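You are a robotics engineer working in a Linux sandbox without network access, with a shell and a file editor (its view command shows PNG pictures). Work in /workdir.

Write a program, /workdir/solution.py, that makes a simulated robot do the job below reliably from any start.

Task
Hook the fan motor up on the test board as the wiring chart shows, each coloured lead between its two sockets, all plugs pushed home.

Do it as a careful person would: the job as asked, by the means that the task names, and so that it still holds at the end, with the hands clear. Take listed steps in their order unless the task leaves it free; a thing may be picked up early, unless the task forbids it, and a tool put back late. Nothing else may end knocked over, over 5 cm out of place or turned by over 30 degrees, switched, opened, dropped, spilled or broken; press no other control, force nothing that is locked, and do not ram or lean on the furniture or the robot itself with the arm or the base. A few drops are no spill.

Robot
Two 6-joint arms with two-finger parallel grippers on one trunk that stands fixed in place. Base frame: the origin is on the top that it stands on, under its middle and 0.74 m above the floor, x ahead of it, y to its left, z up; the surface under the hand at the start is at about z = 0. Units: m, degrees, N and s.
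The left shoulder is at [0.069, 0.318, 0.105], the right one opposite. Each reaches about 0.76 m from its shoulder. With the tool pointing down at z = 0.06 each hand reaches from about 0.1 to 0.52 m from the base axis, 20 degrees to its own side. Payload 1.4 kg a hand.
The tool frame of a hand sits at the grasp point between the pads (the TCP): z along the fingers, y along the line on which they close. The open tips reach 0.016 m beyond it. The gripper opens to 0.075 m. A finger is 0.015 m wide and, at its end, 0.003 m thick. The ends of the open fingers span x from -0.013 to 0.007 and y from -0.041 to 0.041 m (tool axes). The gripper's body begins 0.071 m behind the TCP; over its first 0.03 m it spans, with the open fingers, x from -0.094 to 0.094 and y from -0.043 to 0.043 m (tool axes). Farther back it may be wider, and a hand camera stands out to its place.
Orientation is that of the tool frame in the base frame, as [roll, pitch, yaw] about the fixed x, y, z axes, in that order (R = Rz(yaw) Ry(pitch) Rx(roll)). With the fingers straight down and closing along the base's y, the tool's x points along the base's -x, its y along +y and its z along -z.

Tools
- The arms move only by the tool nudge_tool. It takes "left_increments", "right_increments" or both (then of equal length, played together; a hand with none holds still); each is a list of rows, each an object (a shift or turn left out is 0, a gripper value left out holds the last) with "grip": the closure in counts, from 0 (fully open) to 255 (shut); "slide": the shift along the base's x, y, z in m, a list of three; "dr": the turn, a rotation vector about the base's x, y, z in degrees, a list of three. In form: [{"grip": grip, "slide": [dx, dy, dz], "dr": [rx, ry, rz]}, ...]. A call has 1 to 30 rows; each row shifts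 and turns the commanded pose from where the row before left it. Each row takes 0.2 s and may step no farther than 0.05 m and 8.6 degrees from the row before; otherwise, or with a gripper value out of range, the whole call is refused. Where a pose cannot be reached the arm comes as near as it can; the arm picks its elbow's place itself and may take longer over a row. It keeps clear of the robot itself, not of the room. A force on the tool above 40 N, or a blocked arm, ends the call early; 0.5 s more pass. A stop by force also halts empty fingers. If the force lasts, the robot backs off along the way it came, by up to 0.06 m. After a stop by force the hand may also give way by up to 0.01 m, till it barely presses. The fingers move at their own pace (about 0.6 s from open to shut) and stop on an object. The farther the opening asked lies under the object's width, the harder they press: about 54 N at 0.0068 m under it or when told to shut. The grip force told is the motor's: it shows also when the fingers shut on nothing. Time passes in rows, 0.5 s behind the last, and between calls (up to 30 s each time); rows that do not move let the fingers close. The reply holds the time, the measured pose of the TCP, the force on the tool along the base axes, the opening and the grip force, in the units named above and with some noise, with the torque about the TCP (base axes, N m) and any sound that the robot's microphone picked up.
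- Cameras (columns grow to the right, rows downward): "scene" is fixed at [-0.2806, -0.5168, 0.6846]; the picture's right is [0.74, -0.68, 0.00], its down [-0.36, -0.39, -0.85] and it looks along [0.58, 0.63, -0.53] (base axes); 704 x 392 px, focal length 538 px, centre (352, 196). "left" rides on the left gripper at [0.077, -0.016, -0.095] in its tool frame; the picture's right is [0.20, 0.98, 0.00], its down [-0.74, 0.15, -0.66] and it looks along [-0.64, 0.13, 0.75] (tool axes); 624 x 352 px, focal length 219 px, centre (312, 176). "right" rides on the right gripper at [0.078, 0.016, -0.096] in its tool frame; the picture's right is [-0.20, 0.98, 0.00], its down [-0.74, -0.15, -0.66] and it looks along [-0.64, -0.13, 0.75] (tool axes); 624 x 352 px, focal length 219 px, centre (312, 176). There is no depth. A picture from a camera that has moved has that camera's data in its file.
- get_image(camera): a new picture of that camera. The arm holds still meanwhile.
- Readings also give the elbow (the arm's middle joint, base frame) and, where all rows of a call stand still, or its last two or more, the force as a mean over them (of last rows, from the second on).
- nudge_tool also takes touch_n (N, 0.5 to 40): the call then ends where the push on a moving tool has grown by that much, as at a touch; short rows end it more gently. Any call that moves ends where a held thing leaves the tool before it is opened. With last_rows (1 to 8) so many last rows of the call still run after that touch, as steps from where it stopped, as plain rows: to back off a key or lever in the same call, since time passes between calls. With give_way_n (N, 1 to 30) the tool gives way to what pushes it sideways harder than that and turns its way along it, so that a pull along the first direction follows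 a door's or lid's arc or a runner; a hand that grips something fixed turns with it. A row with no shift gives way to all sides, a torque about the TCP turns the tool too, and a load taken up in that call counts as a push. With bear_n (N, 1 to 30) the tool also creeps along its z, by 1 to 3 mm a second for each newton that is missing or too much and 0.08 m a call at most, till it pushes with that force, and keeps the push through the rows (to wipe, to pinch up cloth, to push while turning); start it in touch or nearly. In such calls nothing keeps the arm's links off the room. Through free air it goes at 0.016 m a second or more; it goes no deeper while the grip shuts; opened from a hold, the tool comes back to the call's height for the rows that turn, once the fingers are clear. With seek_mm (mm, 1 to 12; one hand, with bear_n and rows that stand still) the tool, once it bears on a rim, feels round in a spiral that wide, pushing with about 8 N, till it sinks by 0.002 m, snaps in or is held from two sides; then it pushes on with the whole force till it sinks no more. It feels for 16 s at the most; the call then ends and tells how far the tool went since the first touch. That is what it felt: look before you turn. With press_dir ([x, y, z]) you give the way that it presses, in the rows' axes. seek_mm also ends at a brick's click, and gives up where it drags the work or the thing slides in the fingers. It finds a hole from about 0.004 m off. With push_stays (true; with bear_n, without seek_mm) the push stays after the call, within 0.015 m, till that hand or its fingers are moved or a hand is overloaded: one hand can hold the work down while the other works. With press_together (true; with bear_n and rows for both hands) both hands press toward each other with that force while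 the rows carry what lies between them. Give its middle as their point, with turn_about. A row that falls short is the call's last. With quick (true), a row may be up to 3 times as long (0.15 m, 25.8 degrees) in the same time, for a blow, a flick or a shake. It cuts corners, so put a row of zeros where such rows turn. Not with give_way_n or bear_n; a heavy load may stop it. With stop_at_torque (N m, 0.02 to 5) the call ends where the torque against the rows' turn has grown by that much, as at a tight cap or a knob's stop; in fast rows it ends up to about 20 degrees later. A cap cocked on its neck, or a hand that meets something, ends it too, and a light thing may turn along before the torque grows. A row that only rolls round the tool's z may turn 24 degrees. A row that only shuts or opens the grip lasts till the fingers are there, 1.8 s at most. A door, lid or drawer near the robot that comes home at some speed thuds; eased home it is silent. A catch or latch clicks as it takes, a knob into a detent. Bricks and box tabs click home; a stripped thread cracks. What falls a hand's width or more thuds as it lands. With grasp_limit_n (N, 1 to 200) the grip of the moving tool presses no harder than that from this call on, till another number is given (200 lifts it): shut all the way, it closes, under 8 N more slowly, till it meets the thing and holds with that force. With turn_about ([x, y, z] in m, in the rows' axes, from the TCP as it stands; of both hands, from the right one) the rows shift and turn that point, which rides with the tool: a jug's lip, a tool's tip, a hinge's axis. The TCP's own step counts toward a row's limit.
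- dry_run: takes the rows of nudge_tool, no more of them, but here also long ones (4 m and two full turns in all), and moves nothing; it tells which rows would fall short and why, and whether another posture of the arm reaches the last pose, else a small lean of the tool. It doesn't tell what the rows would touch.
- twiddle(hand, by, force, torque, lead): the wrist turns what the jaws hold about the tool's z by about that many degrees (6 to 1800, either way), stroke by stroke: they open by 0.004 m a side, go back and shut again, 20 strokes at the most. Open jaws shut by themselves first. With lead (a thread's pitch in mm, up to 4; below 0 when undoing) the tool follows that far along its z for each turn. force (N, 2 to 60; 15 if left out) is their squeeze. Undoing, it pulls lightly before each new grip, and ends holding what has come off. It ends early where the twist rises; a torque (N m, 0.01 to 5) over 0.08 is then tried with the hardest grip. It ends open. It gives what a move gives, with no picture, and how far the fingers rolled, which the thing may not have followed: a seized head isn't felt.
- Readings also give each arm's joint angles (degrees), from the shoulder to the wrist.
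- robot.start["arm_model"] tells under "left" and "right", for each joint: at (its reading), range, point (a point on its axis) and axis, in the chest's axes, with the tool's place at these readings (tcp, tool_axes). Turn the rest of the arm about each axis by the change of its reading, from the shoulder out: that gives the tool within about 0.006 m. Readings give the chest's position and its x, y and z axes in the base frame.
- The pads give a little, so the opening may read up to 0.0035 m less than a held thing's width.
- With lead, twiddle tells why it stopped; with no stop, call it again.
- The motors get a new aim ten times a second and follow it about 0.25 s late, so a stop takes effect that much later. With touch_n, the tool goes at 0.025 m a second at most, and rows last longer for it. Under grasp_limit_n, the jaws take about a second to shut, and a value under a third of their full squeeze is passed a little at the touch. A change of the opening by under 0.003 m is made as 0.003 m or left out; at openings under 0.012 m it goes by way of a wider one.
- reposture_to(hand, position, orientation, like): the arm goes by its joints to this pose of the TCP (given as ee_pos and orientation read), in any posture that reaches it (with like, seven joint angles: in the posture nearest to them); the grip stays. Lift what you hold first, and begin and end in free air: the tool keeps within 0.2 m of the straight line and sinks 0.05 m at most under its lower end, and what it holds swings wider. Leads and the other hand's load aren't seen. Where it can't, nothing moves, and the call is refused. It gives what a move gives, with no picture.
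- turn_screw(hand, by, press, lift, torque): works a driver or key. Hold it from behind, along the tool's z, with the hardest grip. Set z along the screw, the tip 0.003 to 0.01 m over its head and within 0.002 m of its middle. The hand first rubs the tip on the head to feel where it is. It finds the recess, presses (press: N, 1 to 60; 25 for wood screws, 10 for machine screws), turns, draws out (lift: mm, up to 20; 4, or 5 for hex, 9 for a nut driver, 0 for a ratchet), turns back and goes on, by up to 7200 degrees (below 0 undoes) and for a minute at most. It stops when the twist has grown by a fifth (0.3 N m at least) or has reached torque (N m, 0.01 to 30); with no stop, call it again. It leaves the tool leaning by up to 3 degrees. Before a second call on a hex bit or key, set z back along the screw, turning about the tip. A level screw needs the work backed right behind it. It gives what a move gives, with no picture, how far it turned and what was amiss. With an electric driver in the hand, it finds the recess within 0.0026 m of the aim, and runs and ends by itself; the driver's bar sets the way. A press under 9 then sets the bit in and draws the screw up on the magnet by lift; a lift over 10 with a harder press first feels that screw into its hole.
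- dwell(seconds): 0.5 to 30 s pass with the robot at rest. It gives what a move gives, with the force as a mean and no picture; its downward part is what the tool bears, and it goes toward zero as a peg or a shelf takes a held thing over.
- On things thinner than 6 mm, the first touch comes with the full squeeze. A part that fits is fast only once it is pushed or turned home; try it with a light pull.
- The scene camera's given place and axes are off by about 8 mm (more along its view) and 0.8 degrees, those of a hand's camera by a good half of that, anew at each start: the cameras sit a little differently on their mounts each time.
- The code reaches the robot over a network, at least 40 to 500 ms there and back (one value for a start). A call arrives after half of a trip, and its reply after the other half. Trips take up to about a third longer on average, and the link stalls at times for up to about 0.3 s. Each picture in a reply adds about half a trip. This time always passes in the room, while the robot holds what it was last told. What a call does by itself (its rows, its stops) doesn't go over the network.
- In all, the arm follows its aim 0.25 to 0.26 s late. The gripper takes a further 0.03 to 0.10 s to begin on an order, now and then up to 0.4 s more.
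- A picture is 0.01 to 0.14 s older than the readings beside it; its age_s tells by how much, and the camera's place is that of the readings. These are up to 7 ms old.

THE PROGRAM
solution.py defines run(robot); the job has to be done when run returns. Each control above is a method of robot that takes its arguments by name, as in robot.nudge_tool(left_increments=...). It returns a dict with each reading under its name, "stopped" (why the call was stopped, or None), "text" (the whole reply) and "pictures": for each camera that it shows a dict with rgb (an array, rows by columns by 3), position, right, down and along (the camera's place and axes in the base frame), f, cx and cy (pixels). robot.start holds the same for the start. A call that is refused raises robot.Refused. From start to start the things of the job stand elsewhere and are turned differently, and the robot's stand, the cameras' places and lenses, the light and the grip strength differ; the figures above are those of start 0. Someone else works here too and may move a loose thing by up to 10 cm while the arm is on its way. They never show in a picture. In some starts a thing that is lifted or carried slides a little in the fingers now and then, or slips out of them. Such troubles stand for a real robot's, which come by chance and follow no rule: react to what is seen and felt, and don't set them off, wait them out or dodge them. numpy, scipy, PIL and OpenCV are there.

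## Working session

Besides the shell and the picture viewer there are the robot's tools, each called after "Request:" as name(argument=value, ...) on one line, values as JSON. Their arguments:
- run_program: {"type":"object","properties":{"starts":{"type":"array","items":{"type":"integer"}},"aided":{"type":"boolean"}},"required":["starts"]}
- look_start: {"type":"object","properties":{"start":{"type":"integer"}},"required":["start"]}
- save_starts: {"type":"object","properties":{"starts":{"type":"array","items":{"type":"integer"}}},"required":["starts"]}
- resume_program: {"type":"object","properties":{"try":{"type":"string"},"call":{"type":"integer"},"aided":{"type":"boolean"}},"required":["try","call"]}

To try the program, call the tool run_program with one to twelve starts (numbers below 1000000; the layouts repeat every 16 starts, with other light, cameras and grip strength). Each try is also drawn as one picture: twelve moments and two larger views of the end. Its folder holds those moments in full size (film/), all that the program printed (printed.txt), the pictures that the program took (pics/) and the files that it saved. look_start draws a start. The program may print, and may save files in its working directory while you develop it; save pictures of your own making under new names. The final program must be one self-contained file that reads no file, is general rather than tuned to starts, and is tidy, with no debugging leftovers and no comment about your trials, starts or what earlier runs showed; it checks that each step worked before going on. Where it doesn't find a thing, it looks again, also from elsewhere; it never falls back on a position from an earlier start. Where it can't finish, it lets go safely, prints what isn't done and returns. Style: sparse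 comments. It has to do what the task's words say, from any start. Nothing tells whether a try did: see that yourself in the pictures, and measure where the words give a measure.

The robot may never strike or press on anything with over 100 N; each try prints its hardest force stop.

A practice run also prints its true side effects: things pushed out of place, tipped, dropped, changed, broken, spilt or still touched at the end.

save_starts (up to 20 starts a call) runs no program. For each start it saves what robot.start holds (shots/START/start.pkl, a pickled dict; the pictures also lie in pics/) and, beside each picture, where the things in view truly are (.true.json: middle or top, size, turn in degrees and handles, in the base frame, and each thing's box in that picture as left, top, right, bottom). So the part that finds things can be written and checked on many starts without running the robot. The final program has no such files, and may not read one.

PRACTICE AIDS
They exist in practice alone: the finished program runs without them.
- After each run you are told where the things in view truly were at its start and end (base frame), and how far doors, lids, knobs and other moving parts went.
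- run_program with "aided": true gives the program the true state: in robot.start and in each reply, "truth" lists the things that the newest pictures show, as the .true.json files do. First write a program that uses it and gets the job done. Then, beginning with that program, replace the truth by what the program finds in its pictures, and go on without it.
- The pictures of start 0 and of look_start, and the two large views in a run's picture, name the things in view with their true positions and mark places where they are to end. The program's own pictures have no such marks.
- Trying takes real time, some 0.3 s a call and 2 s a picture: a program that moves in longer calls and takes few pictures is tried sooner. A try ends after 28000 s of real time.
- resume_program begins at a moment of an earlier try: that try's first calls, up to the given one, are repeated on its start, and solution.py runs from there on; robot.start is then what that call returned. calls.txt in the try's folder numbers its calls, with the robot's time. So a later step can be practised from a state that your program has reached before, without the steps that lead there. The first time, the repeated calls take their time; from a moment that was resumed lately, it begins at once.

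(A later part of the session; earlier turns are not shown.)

```bash
cd /workdir && cat src/cell.py src/arm.py
```

```text
# Boxes in the board's frame, heights from the table: plate, the four blocks, motor, and the chart in steps.
BOXES = np.array([[-0.052, -0.197, 0, 0.259, 0.197, 0.012], [-0.04, 0.098, 0, 0.032, 0.174, DECK],
                  [-0.04, -0.074, 0, 0.032, 0.074, DECK], [-0.04, -0.174, 0, 0.032, -0.098, DECK],
                  [0.078, -0.116, 0, 0.15, 0.104, DECK], [0.18, -0.085, 0, 0.26, 0.075, 0.112]]
                 + [[0.268 + 0.025 * k, -0.217, 0, 0.43, 0.217, 0.045 * (k + 1)] for k in range(6)])
FOOT = (0, 0, 0.05, 0.07), (0.022, -0.095, 0.052, 0.044), (0.022, 0.095, 0.052, 0.03)  # spheres round an arm's base
CAMERA = slice(17, 19)  # of an arm's spheres
TETHER = 0.3  # how far the fingers may take a plug from its seated mate


def hand_spheres(opening):
    """Centres and radii of the hand in the tool frame; the first two are the fingertips."""
    w = opening / 2
    return np.array([[x, s * y, z, r] for x, y, z, r in (
        (-0.001, w + 0.002, 0.012, 0.004), (-0.008, w + 0.003, -0.008, 0.011), (-0.03, w + 0.01, -0.04, 0.016),
        (-0.084, w + 0.028, -0.066, 0.008), (-0.084, w, -0.066, 0.008), (-0.003, w + 0.028, -0.064, 0.009),
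        (-0.075, 0.04, -0.08, 0.015), (-0.044, 0.0, -0.12, 0.04), (0.082, 0.012, -0.1, 0.022),
        (0.03, 0.0, -0.115, 0.012)) for s in (-1, 1)])


def hand_edges(opening):
    """Points along the fingers' edges and the rim of the palm, which the spheres leave out."""
    t, s = (a.ravel() for a in np.meshgrid(np.linspace(0.15, 1, 11), [-1, -0.5, -0.01, 0.01, 0.5, 1]))
    y, z, rim = np.sign(s) * opening / 2 + s * (0.003 + 0.029 * t), 0.016 - 0.082 * t, np.linspace(-0.05, 0.05, 9)
    return np.r_[vector(-0.007 - 0.087 * t, y, z), vector(0.008, y, z)[abs(s) == 1],
                 vector(-0.094, rim, -0.066), vector(-0.094, rim, -0.09)]


def fingertips(opening):
    return np.array([[0.005, s * (opening / 2 + 0.0012), 0.0145] for s in (-1, 1)])


class Cell:
    """Both arms and the board: calibration, clearances and free travel."""

    def __init__(self, robot):
        self.robot = robot
        self.arms = [Arm(robot, side) for side in ("left", "right")]
        self.arms[0].twin, self.arms[1].twin = self.arms[::-1]
        self.board = self.board_guess = None
        self.seated, self.faults, self.boxes, self.ceiling = {}, dict.fromkeys(SOCKETS, 0), BOXES, 0.0
        self.rng, self.doubt = np.random.default_rng(0), 0.0

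    def shaken(self, cost):
        """After setbacks, choices of nearly equal cost are made by lot, so that a try is not just repeated."""
        return cost + self.doubt * self.rng.random(np.shape(cost))

    def place(self, points, board=None):
        """From the board's frame, whose origin is on the table under the middle of the near socket row."""
        x, y, yaw = self.board if board is None else board
        return np.asarray(points) @ rot([0, 0, yaw]).T + [x, y, 0]

    def local(self, points):
        return (points - [*self.board[:2], 0]) @ rot([0, 0, self.board[2]])

    def off_plate(self, points):
        local = self.local(points)[..., :2]
        return norm(np.maximum(np.maximum(BOXES[0, :2] - local, local - BOXES[0, 3:5]), 0))

    def socket(self, name):
        return self.place(SOCKETS[name])

    def mark(self, name, state):
        """Notes the plug in a socket as "home", "unchecked" or "suspect"; None stands for no plug."""
        self.seated = {n: s for n, s in {**self.seated, name: state}.items() if s}
        posts = [[*(SOCKETS[n] - [0.006, 0.006, 0]), *(SOCKETS[n] + [0.006, 0.006, 0.036])] for n in self.seated]
        self.boxes, self.ceiling = np.array([*BOXES, *posts]), 0.12 if self.seated else 0.0

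    def spheres(self, arm, q, opening):
        p, R, points = arm.frames(q)
        load = [0, 0, 0, 0] if arm.held is None else [*arm.held.tip, 0.004]
        hand = np.r_[[load], hand_spheres(opening), [[*arm.chain.wrist, 0.04]]]
        share = np.zeros((10, 6))
        for row, (joint, t) in zip(share, [(3, 0), (4, 0)] + [(j, t) for j in (2, 1) for t in (0, 0.25, 0.5, 0.75)]):
            row[joint:joint + 2] = 1 - t, t
        centres = np.concatenate([p[..., None, :] + hand[:, :3] @ R.swapaxes(-1, -2), share @ points], -2)
        return centres, np.r_[hand[:, 3], 0.05, 0.04, [0.045] * 8]

    def apart(self, points, boxes):
        local = self.local(points)[..., None, :]
        gap = np.maximum(boxes[:, :3] - local, local - boxes[:, 3:])
        return (norm(np.maximum(gap, 0)) + np.minimum(gap.max(-1), 0)).min(-1)

    def room(self, points, ceiling=0.0):
        """Distance from the table, the walls and the board, whose wiring reaches up to `ceiling`."""
        local, boxes = self.local(points), np.r_[self.boxes, [[-0.03, -0.17, 0, 0.15, 0.17, ceiling]]]
        return np.min([self.apart(points, boxes), points[..., 2], 0.63 - abs(local[..., 1] + 0.01), 0.45 - local[..., 0]], axis=0)

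    def clearance(self, arm, q, opening=OPEN, skip=0, ceiling=None, parked=False):
        """Least gap between the arm and everything else; the first `skip` spheres may touch the work."""
        centres, radii = self.spheres(arm, q, opening)
        theirs, sizes = self.spheres(arm.twin, arm.twin.home if parked else arm.twin.q, OPEN)
        gaps = [self.room(centres[..., skip:-4, :], self.ceiling if ceiling is None else ceiling) - radii[skip:-4],
                norm(centres[..., :2]) - radii - 0.088, 0.72 - centres[..., 2],
                norm(centres[..., -11:-10, :2] - arm.chain.base[:2]) - 0.08,
                (norm(centres[..., None, :] - theirs) - sizes).min(-1) - radii - 0.055]
        own = [(centres[..., k:k + 1, :], 0.063) for k in (-4, -3, -2)]
        own += [(each.chain.base + centre, size) for each in self.arms for *centre, size in FOOT]
        gaps.append(norm(centres[..., CAMERA, :] - arm.chain.base - 0.06 * UP) - 0.128)
        gaps += [norm(centres[..., :-8, :] - centre) - radii[:-8] - size for centre, size in own]
        if arm.tether is not None:
            gaps.append(TETHER - norm(centres[..., 1:2, :] - arm.tether))
        return np.concatenate(gaps, -1).min(-1)

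    def fits(self, arm, q, opening=0.03):
        """Whether the arm can take these postures without meeting the robot itself."""
        return (arm.chain.slack(q) > 0.035) & (self.clearance(arm, np.nan_to_num(q), opening, skip=28, parked=True) > -0.006)

    def way_out(self, arm, points, R):
        """Joint vectors through these points, as far as they fit; the hand pitches outward where its wrist has to."""
        axis = np.cross(unit((points[0] - arm.chain.base) * [1, 1, 0]), UP)
        q = arm.joints(points, (rot(np.arange(0, 0.5, 0.03)[:, None] * axis) @ R)[:, None])
        path = q[(arm.chain.slack(q) > 0.04).argmax(0), np.arange(len(points))]
        return list(path[np.cumprod(self.fits(arm, path)) > 0])

    def route(self, arm, q0, q1, opening, margin):
        """Joint vectors from q0 to q1 that keep the margin wherever the two ends allow it."""
        ends = np.array([q0, q1])
        spare = self.clearance(arm, ends, opening) - 0.002

        def reach(a, b):
            path = np.array(sweep(a, b))
            need = np.minimum(margin, (spare + 0.08 * abs(path[:, None] - ends).max(2)).min(1))
            done = path[np.cumprod(self.clearance(arm, path, opening) >= need) > 0]
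            return done, len(done) == len(path)

        def grow(tree, target):
            branch = min(tree, key=lambda nodes: abs(nodes[-1] - target).max())
            done, there = reach(branch[-1], target)
            if len(done):
                tree.append(branch + [done[-1]])
            return there

        trees = [[q0]], [[q1]]
        for k in range(450):
            margin *= 0.99
            mine, theirs = trees[k % 2], trees[1 - k % 2]
            if k:
                spread = self.rng.normal(size=6) * [0.2, 0.25, 0.25, 0.3, 0.3, 0.1] - [0, 0.2, 0.1, 0.2, 0, 0]
                target = (ends[k % 2] if k % 3 else ends.mean(0)) + (0.5 + k / 300) * spread
                grow(mine, np.clip(target, arm.chain.lo + 0.05, arm.chain.hi - 0.05))
            if grow(theirs, mine[-1][-1]):
                break
        else:
            raise Setback(f"no free way for the {arm.side} arm")
        stops = trees[0][-1] + trees[1][-1][-2::-1]
        stops = [q0] + [q for a, b in zip(stops, stops[1:]) for q in sweep(a, b)]
        path, i = [], 0
        while i < len(stops) - 1:
            j = next(j for j in range(len(stops) - 1, i, -1) if j == i + 1 or reach(stops[i], stops[j])[1])
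            path, i = path + sweep(stops[i], stops[j]), j
        return path

    def choose_home(self, arm):
        """A folded posture that leaves the other arm as much of the work as the room allows."""
        q = np.radians(vector(*np.meshgrid(range(-100, 101, 10), (-50, -35, -20), (80, 95, 110), (45, 70), 90, 0))).reshape(-1, 6)
        work = self.place(plane_grid(-0.2, 0.21, -0.35, 0.36, 0.18, 0.1)).reshape(-1, 3)
        centres, radii = self.spheres(arm, q, OPEN)
        apart = (norm(centres[:, :, None] - work) - radii[:, None]).min(1)
        arm.home = q[np.argmin(np.exp(-apart / 0.1).sum(1) - 1e3 * np.minimum(self.clearance(arm, q, parked=True), 0.04))]

    def park(self, arm):
        if abs(arm.home - arm.q).max() > 0.1:
            self.travel(arm, arm.home, margin=0.04)

    def travel(self, arm, q, grip=None, height=None, then=(), via=(), margin=0.02):
        """Goes up, across and down again to q; unless that is its home, the other arm makes room first."""
        def ladder(end):
            p, R = arm.pose(end)
            rise = (max(self.ceiling, 0.06) + 0.05 if height is None else height) - p[2]
            steps = p + np.linspace(0, max(rise, 0), 2 + int(max(rise, 0) / 0.03))[1:, None] * UP
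            return [end, *self.way_out(arm, steps, R)] if rise > 0.005 else [end]

        if np.isnan(q).any():
            raise Setback(f"the {arm.side} arm cannot get there")
        if q is not arm.home:
            self.park(arm.twin)
        up, down = ladder(arm.want), ladder(q)
        across = self.tour(arm, [up[-1], *via, down[-1]], arm.opening if grip is None else grip, margin)
        if grip is not None and len(up) > 1:
            arm.run(up[1:])
            up = up[-1:]
        arm.run([*up[1:], *across, *down[-2::-1], *then], grip)

    def tour(self, arm, stops, opening, margin):
        return [q for a, b in zip(stops, stops[1:]) for q in self.route(arm, a, b, opening, margin)]

    def untangle(self, arm):
        """Gives slack to a lead that holds the hand back, opens wide and tips the hand every way."""
        near = np.clip(self.local(arm.pose()[0] + 0.08 * unit(arm.force)), [-0.05, -0.15, 0.17], [0.08, 0.15, 0.17])
        p = self.place(near + self.rng.uniform(-0.05, 0.05, (1500, 3)))
        R = tool_axes(bearing(p - arm.chain.base) + self.rng.uniform(-2, 2, 1500), *self.rng.uniform(-1.3, 1.3, (2, 1500)))
        q = arm.joints(p, R)
        arm.held, arm.tether, arm.snags = None, None, 0
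        usable = self.fits(arm, q) & (self.clearance(arm, np.nan_to_num(q)) > 0)
        for down in self.rng.permutation([[1, 0, 0], [-1, 0, 0], [0, 1, 0], [0, -1, 0]])[:4 * usable.any()]:
            posture = q[usable][np.argmin(R[usable, 2] @ down + 0.1 * norm(q[usable] - arm.want))]
            arm.run(self.route(arm, arm.want, posture, OPEN, 0.005), OPEN, hold=3, free=False)

    def sight(self, arm, view, rough=False):
        """Adds the sockets that a picture shows to the calibration."""
        index, uv = match_sockets(view, self.place(SOCKET_XYZ), *((0.012, 0.07) if rough else (0.003, 0.012)))
        if len(index) >= (6 if rough else 2):
            arm.sightings.append((view.q, view.loads, index, uv))
            self.fit()

    def fit(self):
        n = len(ERROR_SIGMA)

        def misses(arm, error, board):
            sockets, out = self.place(SOCKET_XYZ, board), [np.zeros(0)]
            if arm.sightings:
                q, loads, indices, pixels = zip(*arm.sightings)
                cameras = arm.camera(*arm.pose(np.array(q), np.array(loads), error), error)
                out += [(arm.lens.project(sockets[index], *camera) - uv).ravel() / 0.7
                        for index, uv, *camera in zip(indices, pixels, *cameras)]
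            if arm.tip_pixels is not None:
                camera = arm.camera(np.zeros(3), np.eye(3), error)
                out.append((arm.lens.project(fingertips(OPEN), *camera) - arm.tip_pixels).ravel() / 0.4)
            return np.concatenate(out)

        sigma = np.r_[ERROR_SIGMA, ERROR_SIGMA, 0.02, 0.02, 0.02]
        for _ in range(3):
            x = np.r_[self.arms[0].error, self.arms[1].error, self.board - self.board_guess]
            H, g = np.diag(sigma ** -2.0), x / sigma ** 2
            for k, arm in enumerate(self.arms):
                r, own = misses(arm, arm.error, self.board), np.r_[k * n:k * n + n, 2 * n:2 * n + 3]
                J = np.array([misses(arm, arm.error + e[:n], self.board + e[n:]) - r
                              for e in 1e-6 * np.eye(n + 3)]).T / 1e-6
                weight = 1 / np.maximum(1, abs(r) / 1.5) ** 1.5
                H[np.ix_(own, own)] += J.T * weight @ J
                g[own] += J.T @ (weight * r)
                arm.misfit = 0.7 * float(np.median(abs(r))) if len(r) else math.inf
            x -= np.linalg.solve(H, g)
            self.arms[0].error, self.arms[1].error, self.board = x[:n], x[n:2 * n], self.board_guess + x[2 * n:]

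    def outlooks(self, arm, low, high, targets, slant, margin, lean=0.6):
        """Random free postures with the tool in a box of the board's frame, the targets that each one sees, and the rays."""
        count = 5000
        p = self.place(self.rng.uniform(low, high, (count, 3)))
        R = tool_axes(bearing(p - arm.chain.base) + self.rng.uniform(-1.9, 1.9, count),
                      self.rng.uniform(-0.75, lean, count), self.rng.uniform(-0.5, 0.5, count))
        q = arm.joints(p, R)
        keep = np.flatnonzero((arm.chain.slack(q) > 0.08) & (q[:, 2] > 0.65))[:1200]
        keep = keep[self.clearance(arm, q[keep], parked=True) > margin]
        position, axes = arm.camera(p[keep], R[keep])
        u, v = np.moveaxis(arm.lens.project(targets, position[:, None], axes) - arm.lens.centre, -1, 0)
        rays = targets - position[:, None]
        seen = (abs(u) < 280) & (abs(v) < 155) & ((v < -40) | (abs(u) > 100 + np.minimum(v + 40, 80)))
        return q[keep], seen & (norm(rays) < -rays[..., 2] / math.cos(slant)), rays

    def locate_board(self):
        pictures = self.robot.start["pictures"]
        for _ in range(4):
            for name in ("scene", "left", "right"):
                votes, board = find_board(View(pictures[name]))
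                if votes > 7:
                    self.board = self.board_guess = board
                    for arm in self.arms:
                        self.choose_home(arm)
                    return
            for arm in self.arms:
                arm.run(sweep(arm.want, arm.want - [0, 0.15, 0, 0, 0, 0]))
            pictures = {name: self.robot.get_image(camera=name)["pictures"][name] for name in pictures}
        raise Setback("the test board is not in sight")

    def calibrate(self, arm):
        """Looks at the sockets from postures that differ as much as they can."""
        arm.error, arm.sightings, arm.tip_pixels, arm.misfit = np.zeros(len(ERROR_SIGMA)), [], None, math.inf
        q, seen, _ = self.outlooks(arm, [-0.1, -0.27, 0.08], [0.1, 0.27, 0.18], self.place(SOCKET_XYZ), 1.1, 0.055)
        good = (seen.sum(1) >= 7) & seen[:, 8:].any(1)
        if good.sum() < 8:
            raise Setback(f"the {arm.side} hand has no good view of the board")
        q, worth = q[good], 0.02 * seen[good].sum(1)
        chosen, views = [worth.argmax()], []
        while len(chosen) < 8:
            chosen.append((worth + norm((q[:, None] - q[chosen]) * [1.5, 1, 1, 1, 1, 0.7]).min(1)).argmax())
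        while chosen:
            k = min(chosen, key=lambda k: abs(q[k] - arm.q).max()) if views else chosen[0]
            chosen.remove(k)
            self.travel(arm, q[k], OPEN, height=0, then=[q[k]], margin=0.05)
            views.append(arm.look())
            self.sight(arm, views[-1], rough=len(arm.sightings) < 4)
        self.find_fingertips(arm, views)
        self.fit()
        if len(arm.sightings) < 5 or arm.misfit > 0.6:
            raise Setback(f"the {arm.side} camera's pictures do not agree")

    def find_fingertips(self, arm, views):
        """The fingers are what stays dark in every picture."""
        grey = cv2.resize(np.max([v.log.mean(2) for v in views], 0), None, fx=4, fy=4, interpolation=cv2.INTER_LINEAR)
        grey, tips = np.exp(grey), []
        for u, v in 4 * arm.lens.project(fingertips(OPEN), *arm.camera(np.zeros(3), np.eye(3))):
            u0, v0 = int(u) - 120, int(v) - 120
            patch = grey[v0:v0 + 260, u0:u0 + 240]
            labels = cv2.connectedComponents((patch < np.mean(np.percentile(patch, [5, 70]))).astype(np.uint8))[1]
            rows, cols = np.nonzero(labels == np.bincount(labels[-1], weights=labels[-1] > 0).argmax())
            tips.append([(u0 + cols[rows < rows.min() + 6].mean() + 0.5) / 4, (v0 + rows.min()) / 4])
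        if 110 < np.linalg.norm(np.subtract(*tips)) < 150:
            arm.tip_pixels = np.array(tips)


# Calibration terms of an arm: joint offsets, camera shift and turn on its mount, sag, play, shift and tilt of its base.
ERROR_SIGMA = np.array([0.015] * 3 + [0.045] * 3 + [0.006] * 3 + [0.008] * 3 + [0.001, 0.002, 0.006, 0.006]
                       + [0.003] * 3 + [0.005] * 3 + [0.012] * 2)
JOINT_LAG = np.radians([0.19, 0.55, 0.55, 0.38, 0.29, 0.3])
JOINT_STIFFNESS = np.array([80, 80, 80, 11, 11, 11])
JOINT_STEP = np.radians([5, 5, 5, 7, 7, 8])
OPEN = 0.075


class Setback(Exception):
    """A step did not work; the job may try again."""


class Stranded(Setback):
    """A loose plug lies where it cannot be seen or taken."""


class Misgrip(Setback):
    def __init__(self, width):
        super().__init__("the fingers did not shut on a plug")
        self.width = width


TROUBLES = Setback, ValueError  # the second is raised where a choice has no candidates


@contextmanager
def attempt():
    try:
        yield
    except TROUBLES as setback:
        print(setback)


def persist(step, *args):
    """Does a step, and once or twice more if it does not work."""
    for _ in range(2):
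        with attempt():
            return step(*args)
    return step(*args)


class Arm:
    """One arm: turns readings into true poses, and true targets into rows for the robot."""

    def __init__(self, robot, side):
        self.robot, self.side = robot, side
        self.chain = Chain(robot.start["arm_model"][side], np.array(robot.start["chest position"]))
        self.error, self.sightings, self.tip_pixels = np.zeros(len(ERROR_SIGMA)), [], None
        self.play, self.way, self.trim, self.adrift = 0.0, np.zeros(6), np.zeros(6), False
        self.held, self.tether, self.snapped, self.snags = None, None, False, 0
        self.twin, self.barred = None, []
        self.outlet = 1  # the held plug's lead leaves the fingers away from the camera; -1: toward it
        self.note(robot.start)
        self.aim, self.want, self.home = self.read, self.q, self.q
        self.lens = View(robot.start["pictures"][side])
        p, R = self.read
        self.mount = (self.lens.position - p) @ R, R.T @ self.lens.axes

    def note(self, reply):
        self.read = (np.array(reply[self.side + "_ee_pos"]),
                     Rotation.from_euler("xyz", reply[self.side + "_orientation"], degrees=True).as_matrix())
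        self.q, self.angles = self.chain.inverse(*self.read), list(reply[self.side + "_joint angles"])
        if np.isnan(self.q).any():
            self.q = np.radians(self.angles)[self.chain.used]
        self.opening, self.time = reply[self.side + "_opening"], reply["time_s"]
        self.force = np.array(reply[self.side + "_ft_force"])

    def loads(self, q):
        """Rough torques of gravity on the middle joints, their signs at the wrist, and the side of the play."""
        p, R, points, axes = self.chain.frames(q)
        lever = 10 * ((p + R @ [-0.04, 0, -0.1])[..., None, :] - points[..., 1:5, :])
        lever[..., :2, :] += 4 * (points[..., 3:4, :] - points[..., 1:3, :])
        lever[..., 0, :] += 8 * (points[..., 2, :] - points[..., 1, :])
        torque = (np.cross(UP, lever) * axes[..., 1:5, :]).sum(-1)
        return np.concatenate([torque, np.tanh(torque[..., 2:] / 0.1), np.full_like(torque[..., :1], self.play)], -1)

    @staticmethod
    def offsets(error, loads):
        return error[:6] + (error[12:19] * loads) @ np.eye(6)[[1, 2, 3, 4, 3, 4, 0]]

    def frames(self, q, loads=None, error=None):
        """True pose of the tool and places of the joints at these joint readings."""
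        error = self.error if error is None else error
        p, R, points, _ = self.chain.frames(q + self.offsets(error, self.loads(q) if loads is None else loads))
        tilt, base = rot([*error[22:], 0]), self.chain.base + error[19:22]
        return (p - self.chain.base) @ tilt.T + base, tilt @ R, (points - self.chain.base) @ tilt.T + base

    def pose(self, q=None, loads=None, error=None):
        return self.frames(self.q if q is None else q, loads, error)[:2]

    def joints(self, p, R):
        tilt, base = rot([*self.error[22:], 0]), self.chain.base + self.error[19:22]
        q = self.chain.inverse((p - base) @ tilt + self.chain.base, tilt.T @ R)
        return q - self.offsets(self.error, self.loads(q - self.error[:6]))

    def camera(self, p, R, error=None):
        error = self.error if error is None else error
        return p + R @ (self.mount[0] + error[6:9]), R @ rot(error[9:12]) @ self.mount[1]

    def look(self):
        """A new picture, placed by the calibration."""
        view = View(self.robot.get_image(camera=self.side)["pictures"][self.side])
        R = view.axes @ self.mount[1].T
        q = self.chain.inverse(view.position - R @ self.mount[0], R)
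        self.q = self.q if np.isnan(q).any() else q
        view.q, view.loads, view.tool, view.opening = self.q, self.loads(self.q), self.pose(), self.opening
        view.position, view.axes = self.camera(*view.tool)
        return view

    def play_rows(self, rows, options):
        """Makes one call, keeps track of the commanded pose, and returns what cut the call short."""
        try:
            reply = self.robot.nudge_tool(**{self.side + "_increments": rows}, **options)
        except self.robot.Refused as refusal:
            return f"refused, {refusal}"
        self.note(reply)
        self.snapped |= bool(re.search(r"heard.*snap", reply["text"]))
        steps = np.array([row["slide"] + row["dr"] for row in rows])
        short = re.search(r"out of reach.*?row (\d+).*?short by ([\d.]+) m", reply["text"])
        if short:
            steps = steps[:int(short[1])]
            steps[-1] *= max(1 - float(short[2]) / (norm(steps[-1, :3]) + 1e-6), 0)
        for step in steps:
            self.aim = self.aim[0] + step[:3], rot(np.radians(step[3:])) @ self.aim[1]
        self.aim = self.read if reply["stopped"] else self.aim
        return reply["stopped"] or ("out of reach" if "out of reach" in reply["text"] else None)

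    def restart(self):
        """A stop leaves the commanded pose only roughly known; this sets it to where the hand is."""
        self.note(self.robot.dwell(seconds=0.5))
        p, R = self.read
        try:
            self.robot.reposture_to(hand=self.side, position=p.tolist(), like=self.angles,
                                    orientation=Rotation.from_matrix(R).as_euler("xyz", degrees=True).tolist())
            self.aim, self.adrift = self.read, False
        except self.robot.Refused as refusal:
            print(refusal)

    def run(self, path, grip=None, hold=0, free=True, lead=True, **options):
        """Plays joint vectors, a row each, ahead of the joints' friction; in free air it also learns their offsets."""
        if not np.isfinite(path).all():
            raise Setback(f"the {self.side} arm cannot get there")
        free = free and len(path) > 0
        if free and self.adrift:
            self.restart()
        rows, last = [], self.aim
        for q in path:
            step = q - self.want
            self.way = np.clip(self.way + step / 0.002, -1, 1) if lead else self.way
            self.play = float(np.clip(self.play + step[0] / 0.006, -1, 1))
            command = np.clip(q + self.trim + self.way * JOINT_LAG, self.chain.lo + 0.012, self.chain.hi - 0.012)
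            p, R = self.chain.forward(command)
            shift, turn = p - last[0], rotvec(R @ last[1].T)
            n = math.ceil(max(norm(shift) / 0.049, norm(turn) / 0.148, 1e-3))
            rows += [{"slide": (shift / n).tolist(), "dr": np.degrees(turn / n).tolist()} for _ in range(n)]
            last, self.want = (p, R), q
        rows += [{"slide": [0.0] * 3, "dr": [0.0] * 3} for _ in range(hold)]
        if grip is not None:
            rows = [dict(row, grip=int(np.clip(round(255 * (1 - grip / OPEN)), 0, 255))) for row in rows]
        for i in range(0, len(rows), 30):
            trouble = self.play_rows(rows[i:i + 30], options)
            if trouble:
                self.want, self.way, self.adrift, self.twin.adrift = self.q, np.zeros(6), True, True
                self.snags += free and "force" in trouble
                self.barred += [self.q] * ("reach" in trouble)
                raise Setback(f"the {self.side} arm stopped: {trouble}")
        if free and norm(self.pose()[0] - self.pose(self.want)[0]) > 0.025:
            self.run(sweep(self.want, self.q), free=False)
            self.snags, self.adrift = self.snags + 1, True
            raise Setback(f"something holds the {self.side} hand back")
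        if free:
            self.trim = np.clip(self.trim + 0.6 * np.clip(self.want - self.q, -0.012, 0.012), -0.04, 0.04)

    def line(self, p, R, step=0.025, start=None):
        """Joint vectors along the straight way to this pose."""
        p0, R0 = self.pose(self.want if start is None else start)
        turn = rotvec(R @ R0.T)
        n = math.ceil(max(norm(p - p0) / step, norm(turn) / 0.13, 1e-3))
        t = np.arange(1, n + 1)[:, None] / n
        path = self.joints(p0 + t * (p - p0), rot(t * turn) @ R0)
        if self.chain.slack(path).min() < 0.005:
            raise Setback(f"the {self.side} arm cannot go straight there")
        return list(path)

    @staticmethod
    def run_up(path):
        """Backs every joint off first, so that friction acts the same way all along the path."""
        return [path[0], path[0] - np.where(path[-1] - path[0] < -0.002, -0.012, 0.012), *path]

    def press(self, q, point, force):
        """The joint aims that make the soft arm, at q, push with this force at a point of the tool's frame."""
        p, R, points, axes = self.chain.frames(q)
        return q + (np.cross((p + R @ point)[..., None, :] - points, force) * axes).sum(-1) / JOINT_STIFFNESS

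    def where(self, point):
        p, R = self.pose()
        return p + R @ point


def sweep(q0, q1):
    n = math.ceil(max((abs(q1 - q0) / JOINT_STEP).max(), 1e-3))
    return [q0 + (q1 - q0) * k / n for k in range(1, n + 1)]
```

```bash
cd /workdir && cat src/moves.py | head -240
```

```text
GRIP = np.array([-0.002, 0.0, 0.0107])  # where a plug's axis is to pass between the pads
LEAN = 0.27  # of the hand, with the plug upright in it
HOME = 0.0177
HOVER = 0.05
RELEASE = 0.026
OUTLET = 0.048  # a held plug's lead hangs down this far from the fingertips
HANG = 0.47  # from this height a whole lead hangs clear of the wiring
HEADINGS = np.radians(np.arange(-180, 180, 7.5))
# Sides of the blocks against which a plug can be turned upright: x, y and the way they face.
WALLS = np.array([[x, s * y, s * facing] for s in (-1, 1) for x, y, facing in (
    (0.032, 0.156, 0), (0.032, 0.138, 0), (-0.04, 0.136, math.pi), (-0.04, 0.036, math.pi),
    (-0.022, 0.174, math.pi / 2), (0.014, 0.174, math.pi / 2))])


def in_hand(angle, point=GRIP, length=HOLD):
    axis = vector(np.sin(angle), 0, np.cos(angle))
    return Plug(point + length * axis, axis)


def angle_of(held):
    return math.atan2(held.axis[0], held.axis[2])


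def is_plug(opening):
    return 0.0105 < opening < 0.0138


def strain(cell, arm, q, opening, skip=3):
    """Cost of working in these postures: near joint limits, at full stretch, or close to things."""
    slack = arm.chain.slack(q)
    cost, ok = np.full(slack.shape, np.inf), slack > 0.04
    if ok.any():
        gap = cell.clearance(arm, q[ok], opening, skip, 0.0, parked=True)
        cost[ok] = np.where(gap > 0.0, np.exp(-slack[ok] / 0.1) + 2 * np.exp(-q[ok][:, 2] / 0.25) + np.exp(-gap / 0.003), np.inf)
    return cost + sum(3.0 * (abs(q - posture).max(-1) < 0.25) for posture in arm.barred)


def scrape(cell, p, R, opening):
    """Cost of low poses in which the hand may rest on an edge of the board, or get under a lead that is plugged in."""
    edges = hand_edges(opening)
    points = p[:, None] + edges @ R.swapaxes(1, 2)
    gap = (cell.apart(points, BOXES[:6]) - np.minimum(0.06 * norm(edges - GRIP), 0.005)).min(1)
    hooks = p[:, None] + np.array([[-0.094, 0, -0.09], [0.082, 0, -0.1]]) @ R.swapaxes(1, 2)
    return (np.where(gap > 0, np.exp(-abs(gap) / 0.003), np.inf)
            + sum(0.3 * np.exp(-(norm(hooks - cell.socket(name) - 0.02 * UP).min(1) / 0.07) ** 2) for name in cell.seated))


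def grips(cell, arm, plug, others):
    """Ways to take a plug: cost, joint vectors, the plug's angle in the hand, and the opening."""
    angle, roll = (np.radians(a).reshape(-1, 1) for a in np.meshgrid(np.arange(-99, 100, 6), np.arange(0, 360, 10)))
    across = unit(np.cross(plug.axis, [1e-3, 0, 1]))
    y = np.cos(roll) * across + np.sin(roll) * np.cross(plug.axis, across)
    normal = np.cross(y, plug.axis)
    R = np.stack([np.sin(angle) * plug.axis + np.cos(angle) * normal, y, np.cos(angle) * plug.axis - np.sin(angle) * normal], -1)
    keep = (R[:, 2, 2] < -0.7) & (abs(y[:, 2]) < 0.36)
    R, angle, tilt = R[keep], angle[keep, 0], abs(y[keep, 2])
    p = plug.at(HOLD) - R @ GRIP
    q, options = arm.joints(p, R), []
    base = 7 * tilt + np.where(cell.fits(arm, arm.joints(p + HOVER * UP, R), OPEN), 0, np.inf)
    for opening, extra in ((0.035, 0), (0.027, 0.3), (0.021, 0.8)):
        tips = p[:, None] + hand_spheres(opening)[:2, :3] @ R.swapaxes(1, 2)
        blocked = np.maximum(0.0045 - cell.room(tips + 0.006 * UP), 0).sum(1)
        for other in others:
            apart = norm(tips[:, :, None] - other.at(np.c_[[0.02, 0.027, 0.034, 0.041, 0.048]])).min((1, 2))
            blocked += 0.3 * np.maximum(0.012 - apart, 0)
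        cost = base + extra + blocked / 0.001 + strain(cell, arm, q, opening)
        ok = cost < np.inf
        cost[ok] += scrape(cell, p[ok] + 0.002 * UP, R[ok], opening)
        options.append((cost, q, angle, np.full(len(q), opening)))
    return [np.concatenate(part) for part in zip(*options)]


def pivot_path(cell, arm, held, wall):
    """Joint vectors that carry a held plug's pin against a wall until the plug stands upright."""
    angle, point = angle_of(held), held.at(HOLD)
    side = 1 if angle > LEAN else -1
    first = np.clip(angle - 0.8, LEAN, 0.66) if side > 0 else np.clip(angle + 0.55, -0.2, LEAN)
    slant, t = abs(angle - first), np.linspace(0, 1, 11)
    gap = np.interp(t, [0, 1], [max(HOLD * math.sin(slant), RADIUS) + 0.014, RADIUS - 0.003 * abs(angle - LEAN)])
    height = np.interp(t, [0.2, 1], [min(0.052, 0.029 + HOLD * math.cos(slant)), 0.0545])
    facing = wall[2] + cell.board[2]
    R = tool_axes(facing + (side < 0) * math.pi, np.interp(t, [0.2, 0.9], [first, LEAN - 0.08 * side]))
    return arm.joints(cell.place([*wall[:2], 0]) + gap[:, None] * level(facing) + height[:, None] * UP - R @ point, R)


def best_wall(cell, arm, held, start, anchor):
    """The cost of the best wall for a plug that comes from `start`, and that wall."""
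    q = np.array([pivot_path(cell, arm, held, wall)[[0, 5, -1]] for wall in WALLS])
    spots = cell.place(WALLS * [1, 1, 0])
    busy = sum(0.15 * np.exp(-(norm((spots - cell.socket(name))[:, :2]) / 0.07) ** 2) for name in cell.seated)
    way = norm((spots - (start if anchor is None else anchor))[:, :2])
    slack = 0 if anchor is None else 0.8 * np.exp(-(way / 0.09) ** 2)
    cost = cell.shaken(strain(cell, arm, q, 0.012).max(1) + busy + way + slack)
    return cost.min(), WALLS[cost.argmin()]


def heading_costs(cell, arm, held, name):
    """For each heading, the cost of pushing a held plug into this socket."""
    R = tool_axes(HEADINGS, angle_of(held))
    q = arm.joints(cell.socket(name) + np.array([-HOME, 0.028])[:, None, None] * UP - R @ held.tip, R)
    cost = strain(cell, arm, q, RELEASE).max(0) + 0.05 * np.nan_to_num(q[0, :, 5] ** 2)
    return np.where(cell.fits(arm, arm.press(q[0], held.tip, -20 * UP)), cost, np.inf)


def pinch_costs(cell, name, outlet, mate):
    """For each heading, the risk that the lead, on its way to `mate`, gets under its own plug."""
    return 2 * np.maximum(0.3 - outlet * level(bearing(mate - cell.socket(name))) @ level(HEADINGS).T, 0)


def slack_costs(cell, name, outlet):
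    """For each heading, the risk that the finished lead comes to lie on a free socket."""
    heap = cell.socket(name) + 0.06 * outlet * level(HEADINGS)
    return sum(0.7 * np.exp(-(norm(heap - cell.socket(other)) / 0.06) ** 2)
               for other in SOCKETS if other not in (*cell.seated, name, MATES[name]))


def inspection(cell, arm, q):
    """A posture above a grip from which the camera looks down on the plug."""
    p, R = arm.pose(q)
    lean, turn = -math.asin(R[2, 0]), np.radians([0, 10, 20, 30, 40])
    above = arm.joints(p + HOVER * UP, R @ rot(turn[:, None] * [0, 1, 0]))
    cost = strain(cell, arm, above, OPEN).clip(0, 9) + 3 * np.maximum(lean - turn, 0) + turn
    return above[np.argmin(np.where(cell.fits(arm, above, OPEN), cost, np.inf))]


def take(cell, arm, q, angle, opening):
    """From above a plug, goes down and shuts the fingers on it."""
    p, R = arm.pose(q)
    heights = np.array([0.04, 0.028, 0.016, 0.008, 0.002, -0.002])
    path = list(arm.joints(p + heights[:, None] * UP, R))
    arm.run(arm.line(p + heights[0] * UP, R) + arm.run_up(path[:3]), opening, grasp_limit_n=200)
    if norm(arm.pose()[0] - arm.pose(path[2])[0]) > 0.004:
        arm.run(arm.run_up(path[:3]))
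    arm.run([*path[3:], arm.press(path[-1], GRIP, -1.5 * UP)], free=False)
    try:
        shut(arm, opening)
    except Misgrip as misgrip:
        if misgrip.width > 0.021:
            wedge(arm, path[1:])
        raise
    arm.held, arm.outlet = in_hand(angle), 1 if angle > 0 else -1


def shut(arm, opening):
    persist(arm.run, [], 0, 4)
    width = arm.opening
    if not is_plug(width):
        arm.run([], max(opening, width + 0.008), hold=2)
        raise Misgrip(width)


def wedge(arm, path):
    """Parts two plugs that lie side by side: the shut fingers go down between them and open."""
    arm.run(path[::-1], free=False)
    arm.run([], 0, hold=4)
    arm.run([*arm.run_up(path), arm.press(path[-1], GRIP, -3 * UP)], free=False)
    arm.run([], 0.04, hold=3)


def pivot(cell, arm, wall):
    """Turns the plug upright in a light grip."""
    path, outward = pivot_path(cell, arm, arm.held, wall), level(wall[2] + cell.board[2])
    turned, point = angle_of(arm.held) - LEAN, arm.held.at(HOLD)
    carry(cell, arm, path[0])
    arm.run([], 0, hold=4, grasp_limit_n=3)
    force = np.interp(np.arange(len(path)), [1, 4, 10], [0, 1.0, 2.2])
    path = arm.press(path, point, -force[:, None, None] * outward)
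    arm.run([*path[1:], path[-1]], free=False)
    arm.run([], 0, hold=3, grasp_limit_n=200)
    arm.held = in_hand(LEAN, point - [0.005 * turned, 0, 0])
    flat = arm.pose()
    if not is_plug(arm.opening):
        raise Setback("the plug slipped off the pads")
    R = tool_axes(bearing(-flat[1][:, 0]), LEAN)
    spot = cell.place([*wall[:2], DECK - 0.009]) - R @ arm.held.tip
    path = arm.joints(spot + np.array([0.012, 0.012, 0.008, 0.004, 0, -0.004, -0.006])[:, None] * outward, R)
    arm.run([*path, *2 * [arm.press(path[-1], arm.held.tip, -outward)]], free=False)
    touched = (arm.pose()[0] - arm.pose(arm.want)[0]) @ outward > 0.004
    held = gauge(cell, arm, wall, flat)
    arm.run([arm.q, path[0]], free=False)
    if not touched or abs(angle_of(held) - LEAN) > 0.33:
        raise Setback("the plug did not come upright in the fingers")
    arm.held = held


def gauge(cell, arm, wall, flat):
    """Where the plug sits in the hand, from two poses in which it touched the wall: with its barrel, and with its pin."""
    outward, foot = level(wall[2] + cell.board[2]), cell.place([*wall[:2], 0])
    shift, angle = (a.ravel() for a in np.meshgrid(np.arange(-0.016, 0.016, 0.0002), np.arange(-0.7, 0.7, 0.015)))
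    plugs = in_hand(LEAN + angle[:, None], (arm.held.at(HOLD) + shift[:, None] * [1, 0, 0])[:, None])
    s = np.arange(0.002, 0.034, 0.001)
    cost = (shift / 0.006) ** 2 + (angle / 0.2) ** 2
    for p, R in (flat, arm.pose()):
        points = p + plugs.at(s[:, None]) @ R.T
        gap = (points - foot) @ outward - np.where(s < PIN, 0.002, RADIUS) + np.maximum(points[..., 2] - DECK + 0.001, 0) * 2
        cost += (gap.min(1) / 0.0004) ** 2
    return Plug(plugs.tip[cost.argmin(), 0], plugs.axis[cost.argmin(), 0])


def airway(cell, arm, points, first, last):
    """The cost of the best postures in which a held plug's lead hangs free from these points in turn, and the postures."""
    turns = tool_axes(*cell.rng.uniform([-math.pi, -1.3, -1.3], [math.pi, 1.3, 1.3], (12000, 3)).T)
    turns = turns[(turns[:, 2, 2] < -0.25) & (arm.outlet * turns[:, 2, 0] > -0.45)]
    drape = 2 * (np.maximum(turns[:, 2, 2] + 0.55, 0) ** 2 + np.minimum(arm.outlet * turns[:, 2, 0] + 0.1, 0) ** 2)
    total, paths = np.zeros(1), first[None, None]
    for point in points:
        R = rot(bearing(point - arm.chain.base) * UP) @ turns
        q = arm.joints(point + arm.outlet * OUTLET * R[..., 0] * [1, 1, 0], R)
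        ok = np.flatnonzero((arm.chain.slack(q) > 0.07) & (q[:, 2] > 0.35))
        steps = total[:, None] + 0.3 * norm(paths[:, -1, None] - q[ok]) ** 2 + drape[ok]
        keep = np.argsort(steps.min(0) + 0.3 * norm(q[ok] - last))[:250]
        q, steps = q[ok[keep]], steps[:, keep]
        clear = cell.clearance(arm, q, arm.opening, parked=True) > 0.02
        if not clear.any():
            return np.inf, []
        total, paths = steps.min(0)[clear], np.concatenate([paths[steps.argmin(0)], q[:, None]], 1)[clear]
    total = total + 0.3 * norm(paths[:, -1] - last)
    return total.min(), list(paths[total.argmin(), 1:])


def gently(path):
    """The same way more slowly, and smoothed over one swing of a hanging lead."""
    count = max(len(path), min(2 * len(path), 21))
    t = np.arange(-4, count + 6) / count * (len(path) - 1)
    return np.transpose([np.convolve(np.interp(t, range(len(path)), q), np.ones(6) / 6, "valid") for q in np.transpose(path)])


def hoist_legs(cell, arm, start, spot, axis, then):
    """The cost of lifting a whole lead off `start` and laying its far plug on a spot, and the postures up, across and down."""
    here, ends = arm.pose()[0] * [1, 1, 0], (np.array([start, spot + 0.03 * axis]) - arm.chain.base) * [1, 1, 0]
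    t = np.linspace(0, 1, 2 + int(norm(ends[1] - ends[0]) / 0.07))
    radius = np.interp(t, [0, 1], [np.clip(norm(ends[0]), 0.26, 0.5), norm(ends[1])])
    way = arm.chain.base + radius[:, None] * level(np.interp(t, [0, 1], bearing(ends)))
    points = [here + 0.25 * UP, (here + way[0]) / 2 + 0.36 * UP,
              *(way + np.interp(cell.off_plate(way) * (t > 0), [0.07, 0.13], [HANG, 0.38])[:, None] * UP),
              *(way[-1] - back * axis + height * UP for back, height in ((0, 0.345), (0.05, 0.29), (0.1, 0.23)))]
    cost, q = airway(cell, arm, points, arm.want, then)
    return cost, (q[:3], q[2:-3], q[-4:])
```

```bash
cd /workdir && cat src/moves.py | tail -n +241
```

```text
def hoist(cell, arm, legs):
    cell.travel(arm, legs[0][0], height=0.2)
    for leg in legs:
        arm.run(gently([leg[0], *cell.tour(arm, leg, arm.opening, 0.015)]))


def carry(cell, arm, q, height=None, then=()):
    """Takes a held plug to q. A lead whose other end is plugged in goes high over that end, clear of the other plugs."""
    via = []
    if arm.tether is not None and norm(arm.pose(q)[0] - arm.pose()[0]) > 0.05:
        via = airway(cell, arm, [arm.tether + 0.22 * UP], *2 * [(arm.want + q) / 2])[1]
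    cell.travel(arm, q, height=height, then=then, via=via)


class Socket:
    """An arm's work at one socket, with an upright plug whose lead runs to `mate`."""

    def __init__(self, cell, arm, name, held, mate):
        self.cell, self.arm, self.name, self.held, self.mate = cell, arm, name, held, mate
        self.tried = []

    def face(self):
        """Chooses the hand's heading, unlike those that were tried before."""
        cost = heading_costs(self.cell, self.arm, self.held, self.name)
        cost += pinch_costs(self.cell, self.name, self.arm.outlet, self.mate)
        cost += slack_costs(self.cell, self.name, self.arm.outlet) * (MATES[self.name] in self.cell.seated)
        cost += sum(0.6 * np.exp(-(wrap(HEADINGS - heading) / 0.35) ** 2) for heading in self.tried)
        if cost.min() == np.inf:
            raise Setback(f"socket {self.name} is out of reach")
        self.tried.append(HEADINGS[self.cell.shaken(cost).argmin()])
        self.R = tool_axes(self.tried[-1], angle_of(self.held))
        self.place, self.shift = self.cell.socket(self.name), np.zeros(3)

    def joints(self, offset, turn=(0, 0, 0)):
        R = rot(turn) @ self.R
        q = self.arm.joints(self.place + self.shift + offset - R @ self.held.tip, R)
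        if self.arm.chain.slack(q).min() < -0.05:
            raise Setback(f"socket {self.name} is at the edge of the arm's reach")
        return q

    def push(self, offset, force, turn=(0, 0, 0)):
        return self.arm.press(self.joints(offset, turn), self.held.tip, -force * UP)

    def tip(self):
        return self.arm.where(self.held.tip) - self.place

    def sight(self):
        """Corrects the socket's place by the sockets round it that the hand's camera sees."""
        view, sockets = self.arm.look(), self.cell.place(SOCKET_XYZ)
        index, uv = match_sockets(view, sockets, 0.002, 0.008)
        weight = np.exp(-norm(sockets[index] - self.place) / 0.03)
        self.place = self.place + weight @ (view.on_plane(uv, DECK) - sockets[index]) / (weight.sum() + 0.03)

    def land(self, spot):
        stroke = list(self.joints(spot + np.array([0.012, 0.006, 0.001])[:, None] * UP))
        self.arm.run(self.arm.run_up(stroke) + [self.push(spot - 0.002 * UP, 1.5), self.push(spot - 0.003 * UP, 2.5)], free=False)
        if self.tip()[2] > -0.003:
            self.shift -= np.clip(self.tip() - spot, -0.004, 0.004) * [0.7, 0.7, 0]

    def wiggle(self, spot):
        circle = 0.006 * level(np.arange(7) * math.pi / 3)
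        self.arm.run([self.push(spot + step - 0.003 * UP, 2) for step in (*circle, 0)], free=False, lead=False)

    def approach(self):
        """Comes in with the lead trailing, finds the socket in a picture and the plug's length by touching the block."""
        self.face()
        beside, out = 0.009 * self.R[:, 1] * [1, 1, 0], self.arm.outlet * level(self.tried[-1])
        way = [(0, 0.016), (0, 0.035), (0, 0.06)] + [(0, 0.085), (0.035, 0.085), (0.07, 0.085)] * (self.arm.tether is not None)
        points = self.place + beside + np.array(way) @ [out, UP]
        path = self.cell.way_out(self.arm, points - self.R @ self.held.tip, self.R)[::-1]
        if not path:
            raise Setback(f"socket {self.name} is out of reach")
        carry(self.cell, self.arm, path[0], max(self.arm.pose(path[0])[0][2], 0.15), path[1:])
        self.sight()
        for _ in range(2):
            self.land(beside)
            excess = self.tip()[2]
            self.held.tip = self.held.at(-excess)
            if abs(excess) < 0.005:
                break
        if not 0.028 < self.held.tip[2] < 0.054:
            raise Setback("the plug has shifted in the fingers")

    def enter(self):
        """Sets the pin down wherever the hole is most likely, and wiggles it, until it sinks."""
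        grid = plane_grid(-0.012, 0.0121, -0.008, 0.0081, 0, 0.0005)
        odds = (1 + np.square(grid / [0.004, 0.0022, 1]).sum(-1)) ** -2.5
        spots = grid @ rot(bearing(self.R[:, 0]) * UP).T
        for _ in range(12):
            spot = spots.reshape(-1, 3)[blur(odds, 2.5).argmax()]
            self.land(spot)
            if self.tip()[2] > -0.003:
                self.wiggle(spot)
            if self.tip()[2] < -0.003:
                return True
            odds *= 1 - 0.92 * np.exp(-(norm(spots - self.tip() * [1, 1, 0]) / 0.002) ** 4)
        return False

    def shove(self, force, rock):
        """Pushes or pulls along the socket, rocking the plug about its tip so that it cannot jam."""
        aim = max(self.tip()[2] - math.copysign(0.006, force), -HOME) * UP
        turns = [rock * r * level(k * math.pi / 3) for k, r in enumerate([0.5, 0.8, 1, 1, 1, 1, 0.8, 0.6, 0.3]) if rock]
        self.arm.run([self.push(aim, force, turn) for turn in [(0, 0, 0), *turns, (0, 0, 0)]], free=False, lead=False)

    def seat(self, limit):
        """Pushes harder and harder until the plug is heard to snap in, and then once more."""
        for force, rock in ((7, 0), (12, 0), (12, 0.11), (17, 0.12)):
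            if force <= limit and not self.arm.snapped:
                self.shove(force, rock)
        if self.arm.snapped:
            self.shove(12, 0.05)

    def clear(self, width):
        """Pushes leads away from the socket, with the pin sliding round it on the block."""
        turn = self.cell.rng.choice([-1, 1]) * np.arange(14) * math.pi / 5 + self.cell.rng.choice([0, math.pi])
        spots = np.interp(np.arange(14), [0, 2], [0.25, 1])[:, None] * level(turn) * [0.025, width, 0]
        self.land(spots[0])
        self.arm.run([self.push(spot - 0.002 * UP, 1.5) for spot in spots[1:]], free=False)
        self.arm.run([self.joints(spots[-1] + 0.02 * UP), self.joints(0.02 * UP)], free=False)

    def leave(self, suspect=False):
        """Opens and looks at the plug: leaves it if it is home, and otherwise grips it again."""
        release(self.arm)
        lift, weight = Elevation(Scene(self.cell, self.arm, self.arm.look()), self.name).lift()
        proud = lift > (0.0009 if suspect else 0.0014) if weight > 0.3 else suspect
        if proud and self.cell.faults[self.name] < 4:
            self.cell.faults[self.name] += 1
            shut(self.arm, RELEASE)
            return False
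        self.cell.faults[self.name] //= 2
        self.cell.mark(self.name, "home")
        let_go(self.cell, self.arm)
        return True

    def insert(self):
        """Pushes the plug home and leaves it. A lead under its collar holds it up; then it comes out for another go."""
        for k, limit in enumerate((12, 12, 12, 17, 12, 17)):
            if not is_plug(self.arm.opening):
                raise Setback("the plug slipped out of the fingers")
            self.approach()
            if k or self.cell.faults[self.name]:
                self.clear(0.012 + 0.001 * k)
            if not self.enter():
                break
            self.cell.mark(self.name, "suspect")
            self.held.tip = self.held.tip - self.tip() * [1, 1, 0] @ self.R
            self.arm.snapped = False
            with attempt():
                self.seat(limit)
            if self.arm.snapped and self.leave():
                return
            self.pull()
        raise Setback(f"the {COLOURS[self.name]} plug did not get into socket {self.name}")

    def pull(self):
        with attempt():
            for force in (2, 6, 10, 14, 19, 24, 28):
                if self.tip()[2] < -0.001:
                    self.shove(-force, 0.05 * (force > 9))
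        if self.tip()[2] < -0.001 or not is_plug(self.arm.opening):
            let_go(self.cell, self.arm)
            raise Setback(f"the plug did not come out of socket {self.name}")
        self.cell.mark(self.name, None)
        self.arm.run([self.joints(0.025 * UP)])

    def straddle(self, opening):
        """Brings the open, empty fingers down on either side of the socket."""
        def stroke():
            return list(self.joints(np.c_[[-0.05, -0.035, -0.02, -0.01, 0]] * self.R[:, 2] - HOME * UP))

        self.arm.outlet = 1
        self.face()
        self.cell.travel(self.arm, stroke()[0], opening)
        self.sight()
        self.arm.run(self.arm.run_up(stroke()), free=False, grasp_limit_n=200)

    def unblock(self):
        """Lightly picks up a lead that lies on the empty socket, and lays it over toward the finished wiring."""
        cell, arm = self.cell, self.arm
        middle = cell.place([0.06, np.mean([SOCKETS[name][1] for name in (self.name, *cell.seated)]), DECK])
        aside = level(bearing(middle - cell.socket(self.name)) + cell.rng.uniform(-0.6, 0.6))
        way = np.array([(0, 0.015), (0, 0.03), (0, 0.045), (0.005, 0.06), (0.015, 0.075), (0.03, 0.08), (0.045, 0.08),
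                        (0.06, 0.08), (0.075, 0.075), (0.085, 0.065)]) @ [aside, UP]
        for _ in range(3):
            self.straddle(0.032)
            self.tried += [self.tried[-1] + turn for turn in (-0.4, 0.4, math.pi)]
            arm.run([self.push(-(HOME + 0.003) * UP, 2)], free=False)
            with attempt():
                arm.run([], 0, hold=5, grasp_limit_n=5)
                if arm.opening > 0.0015:
                    arm.run(cell.way_out(arm, arm.pose()[0] + way, self.R))
            moved = arm.opening > 0.0015
            let_go(cell, arm)
            if moved:
                return

    def grasp(self):
        """Takes hold of the plug that stands in the socket."""
        self.straddle(RELEASE)
        shut(self.arm, RELEASE)
        p, R = self.arm.pose()
        self.held.tip = (self.place - HOME * UP - p) @ R * [1, 0, 1]
        self.arm.held, self.arm.snapped = self.held, False


def release(arm):
    """Takes the load off and opens a little."""
    if arm.opening < RELEASE - 0.004:
        with attempt():
            arm.run([arm.q], free=False, lead=False)
        arm.run([], RELEASE, hold=2)


def let_go(cell, arm):
    """Opens and draws back along the fingers."""
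    p, R = arm.pose()
    release(arm)
    arm.held, arm.tether, arm.snags = None, None, 0
    arm.run(cell.way_out(arm, p - np.array([0.015, 0.03, 0.05])[:, None] * R[:, 2], R))
```

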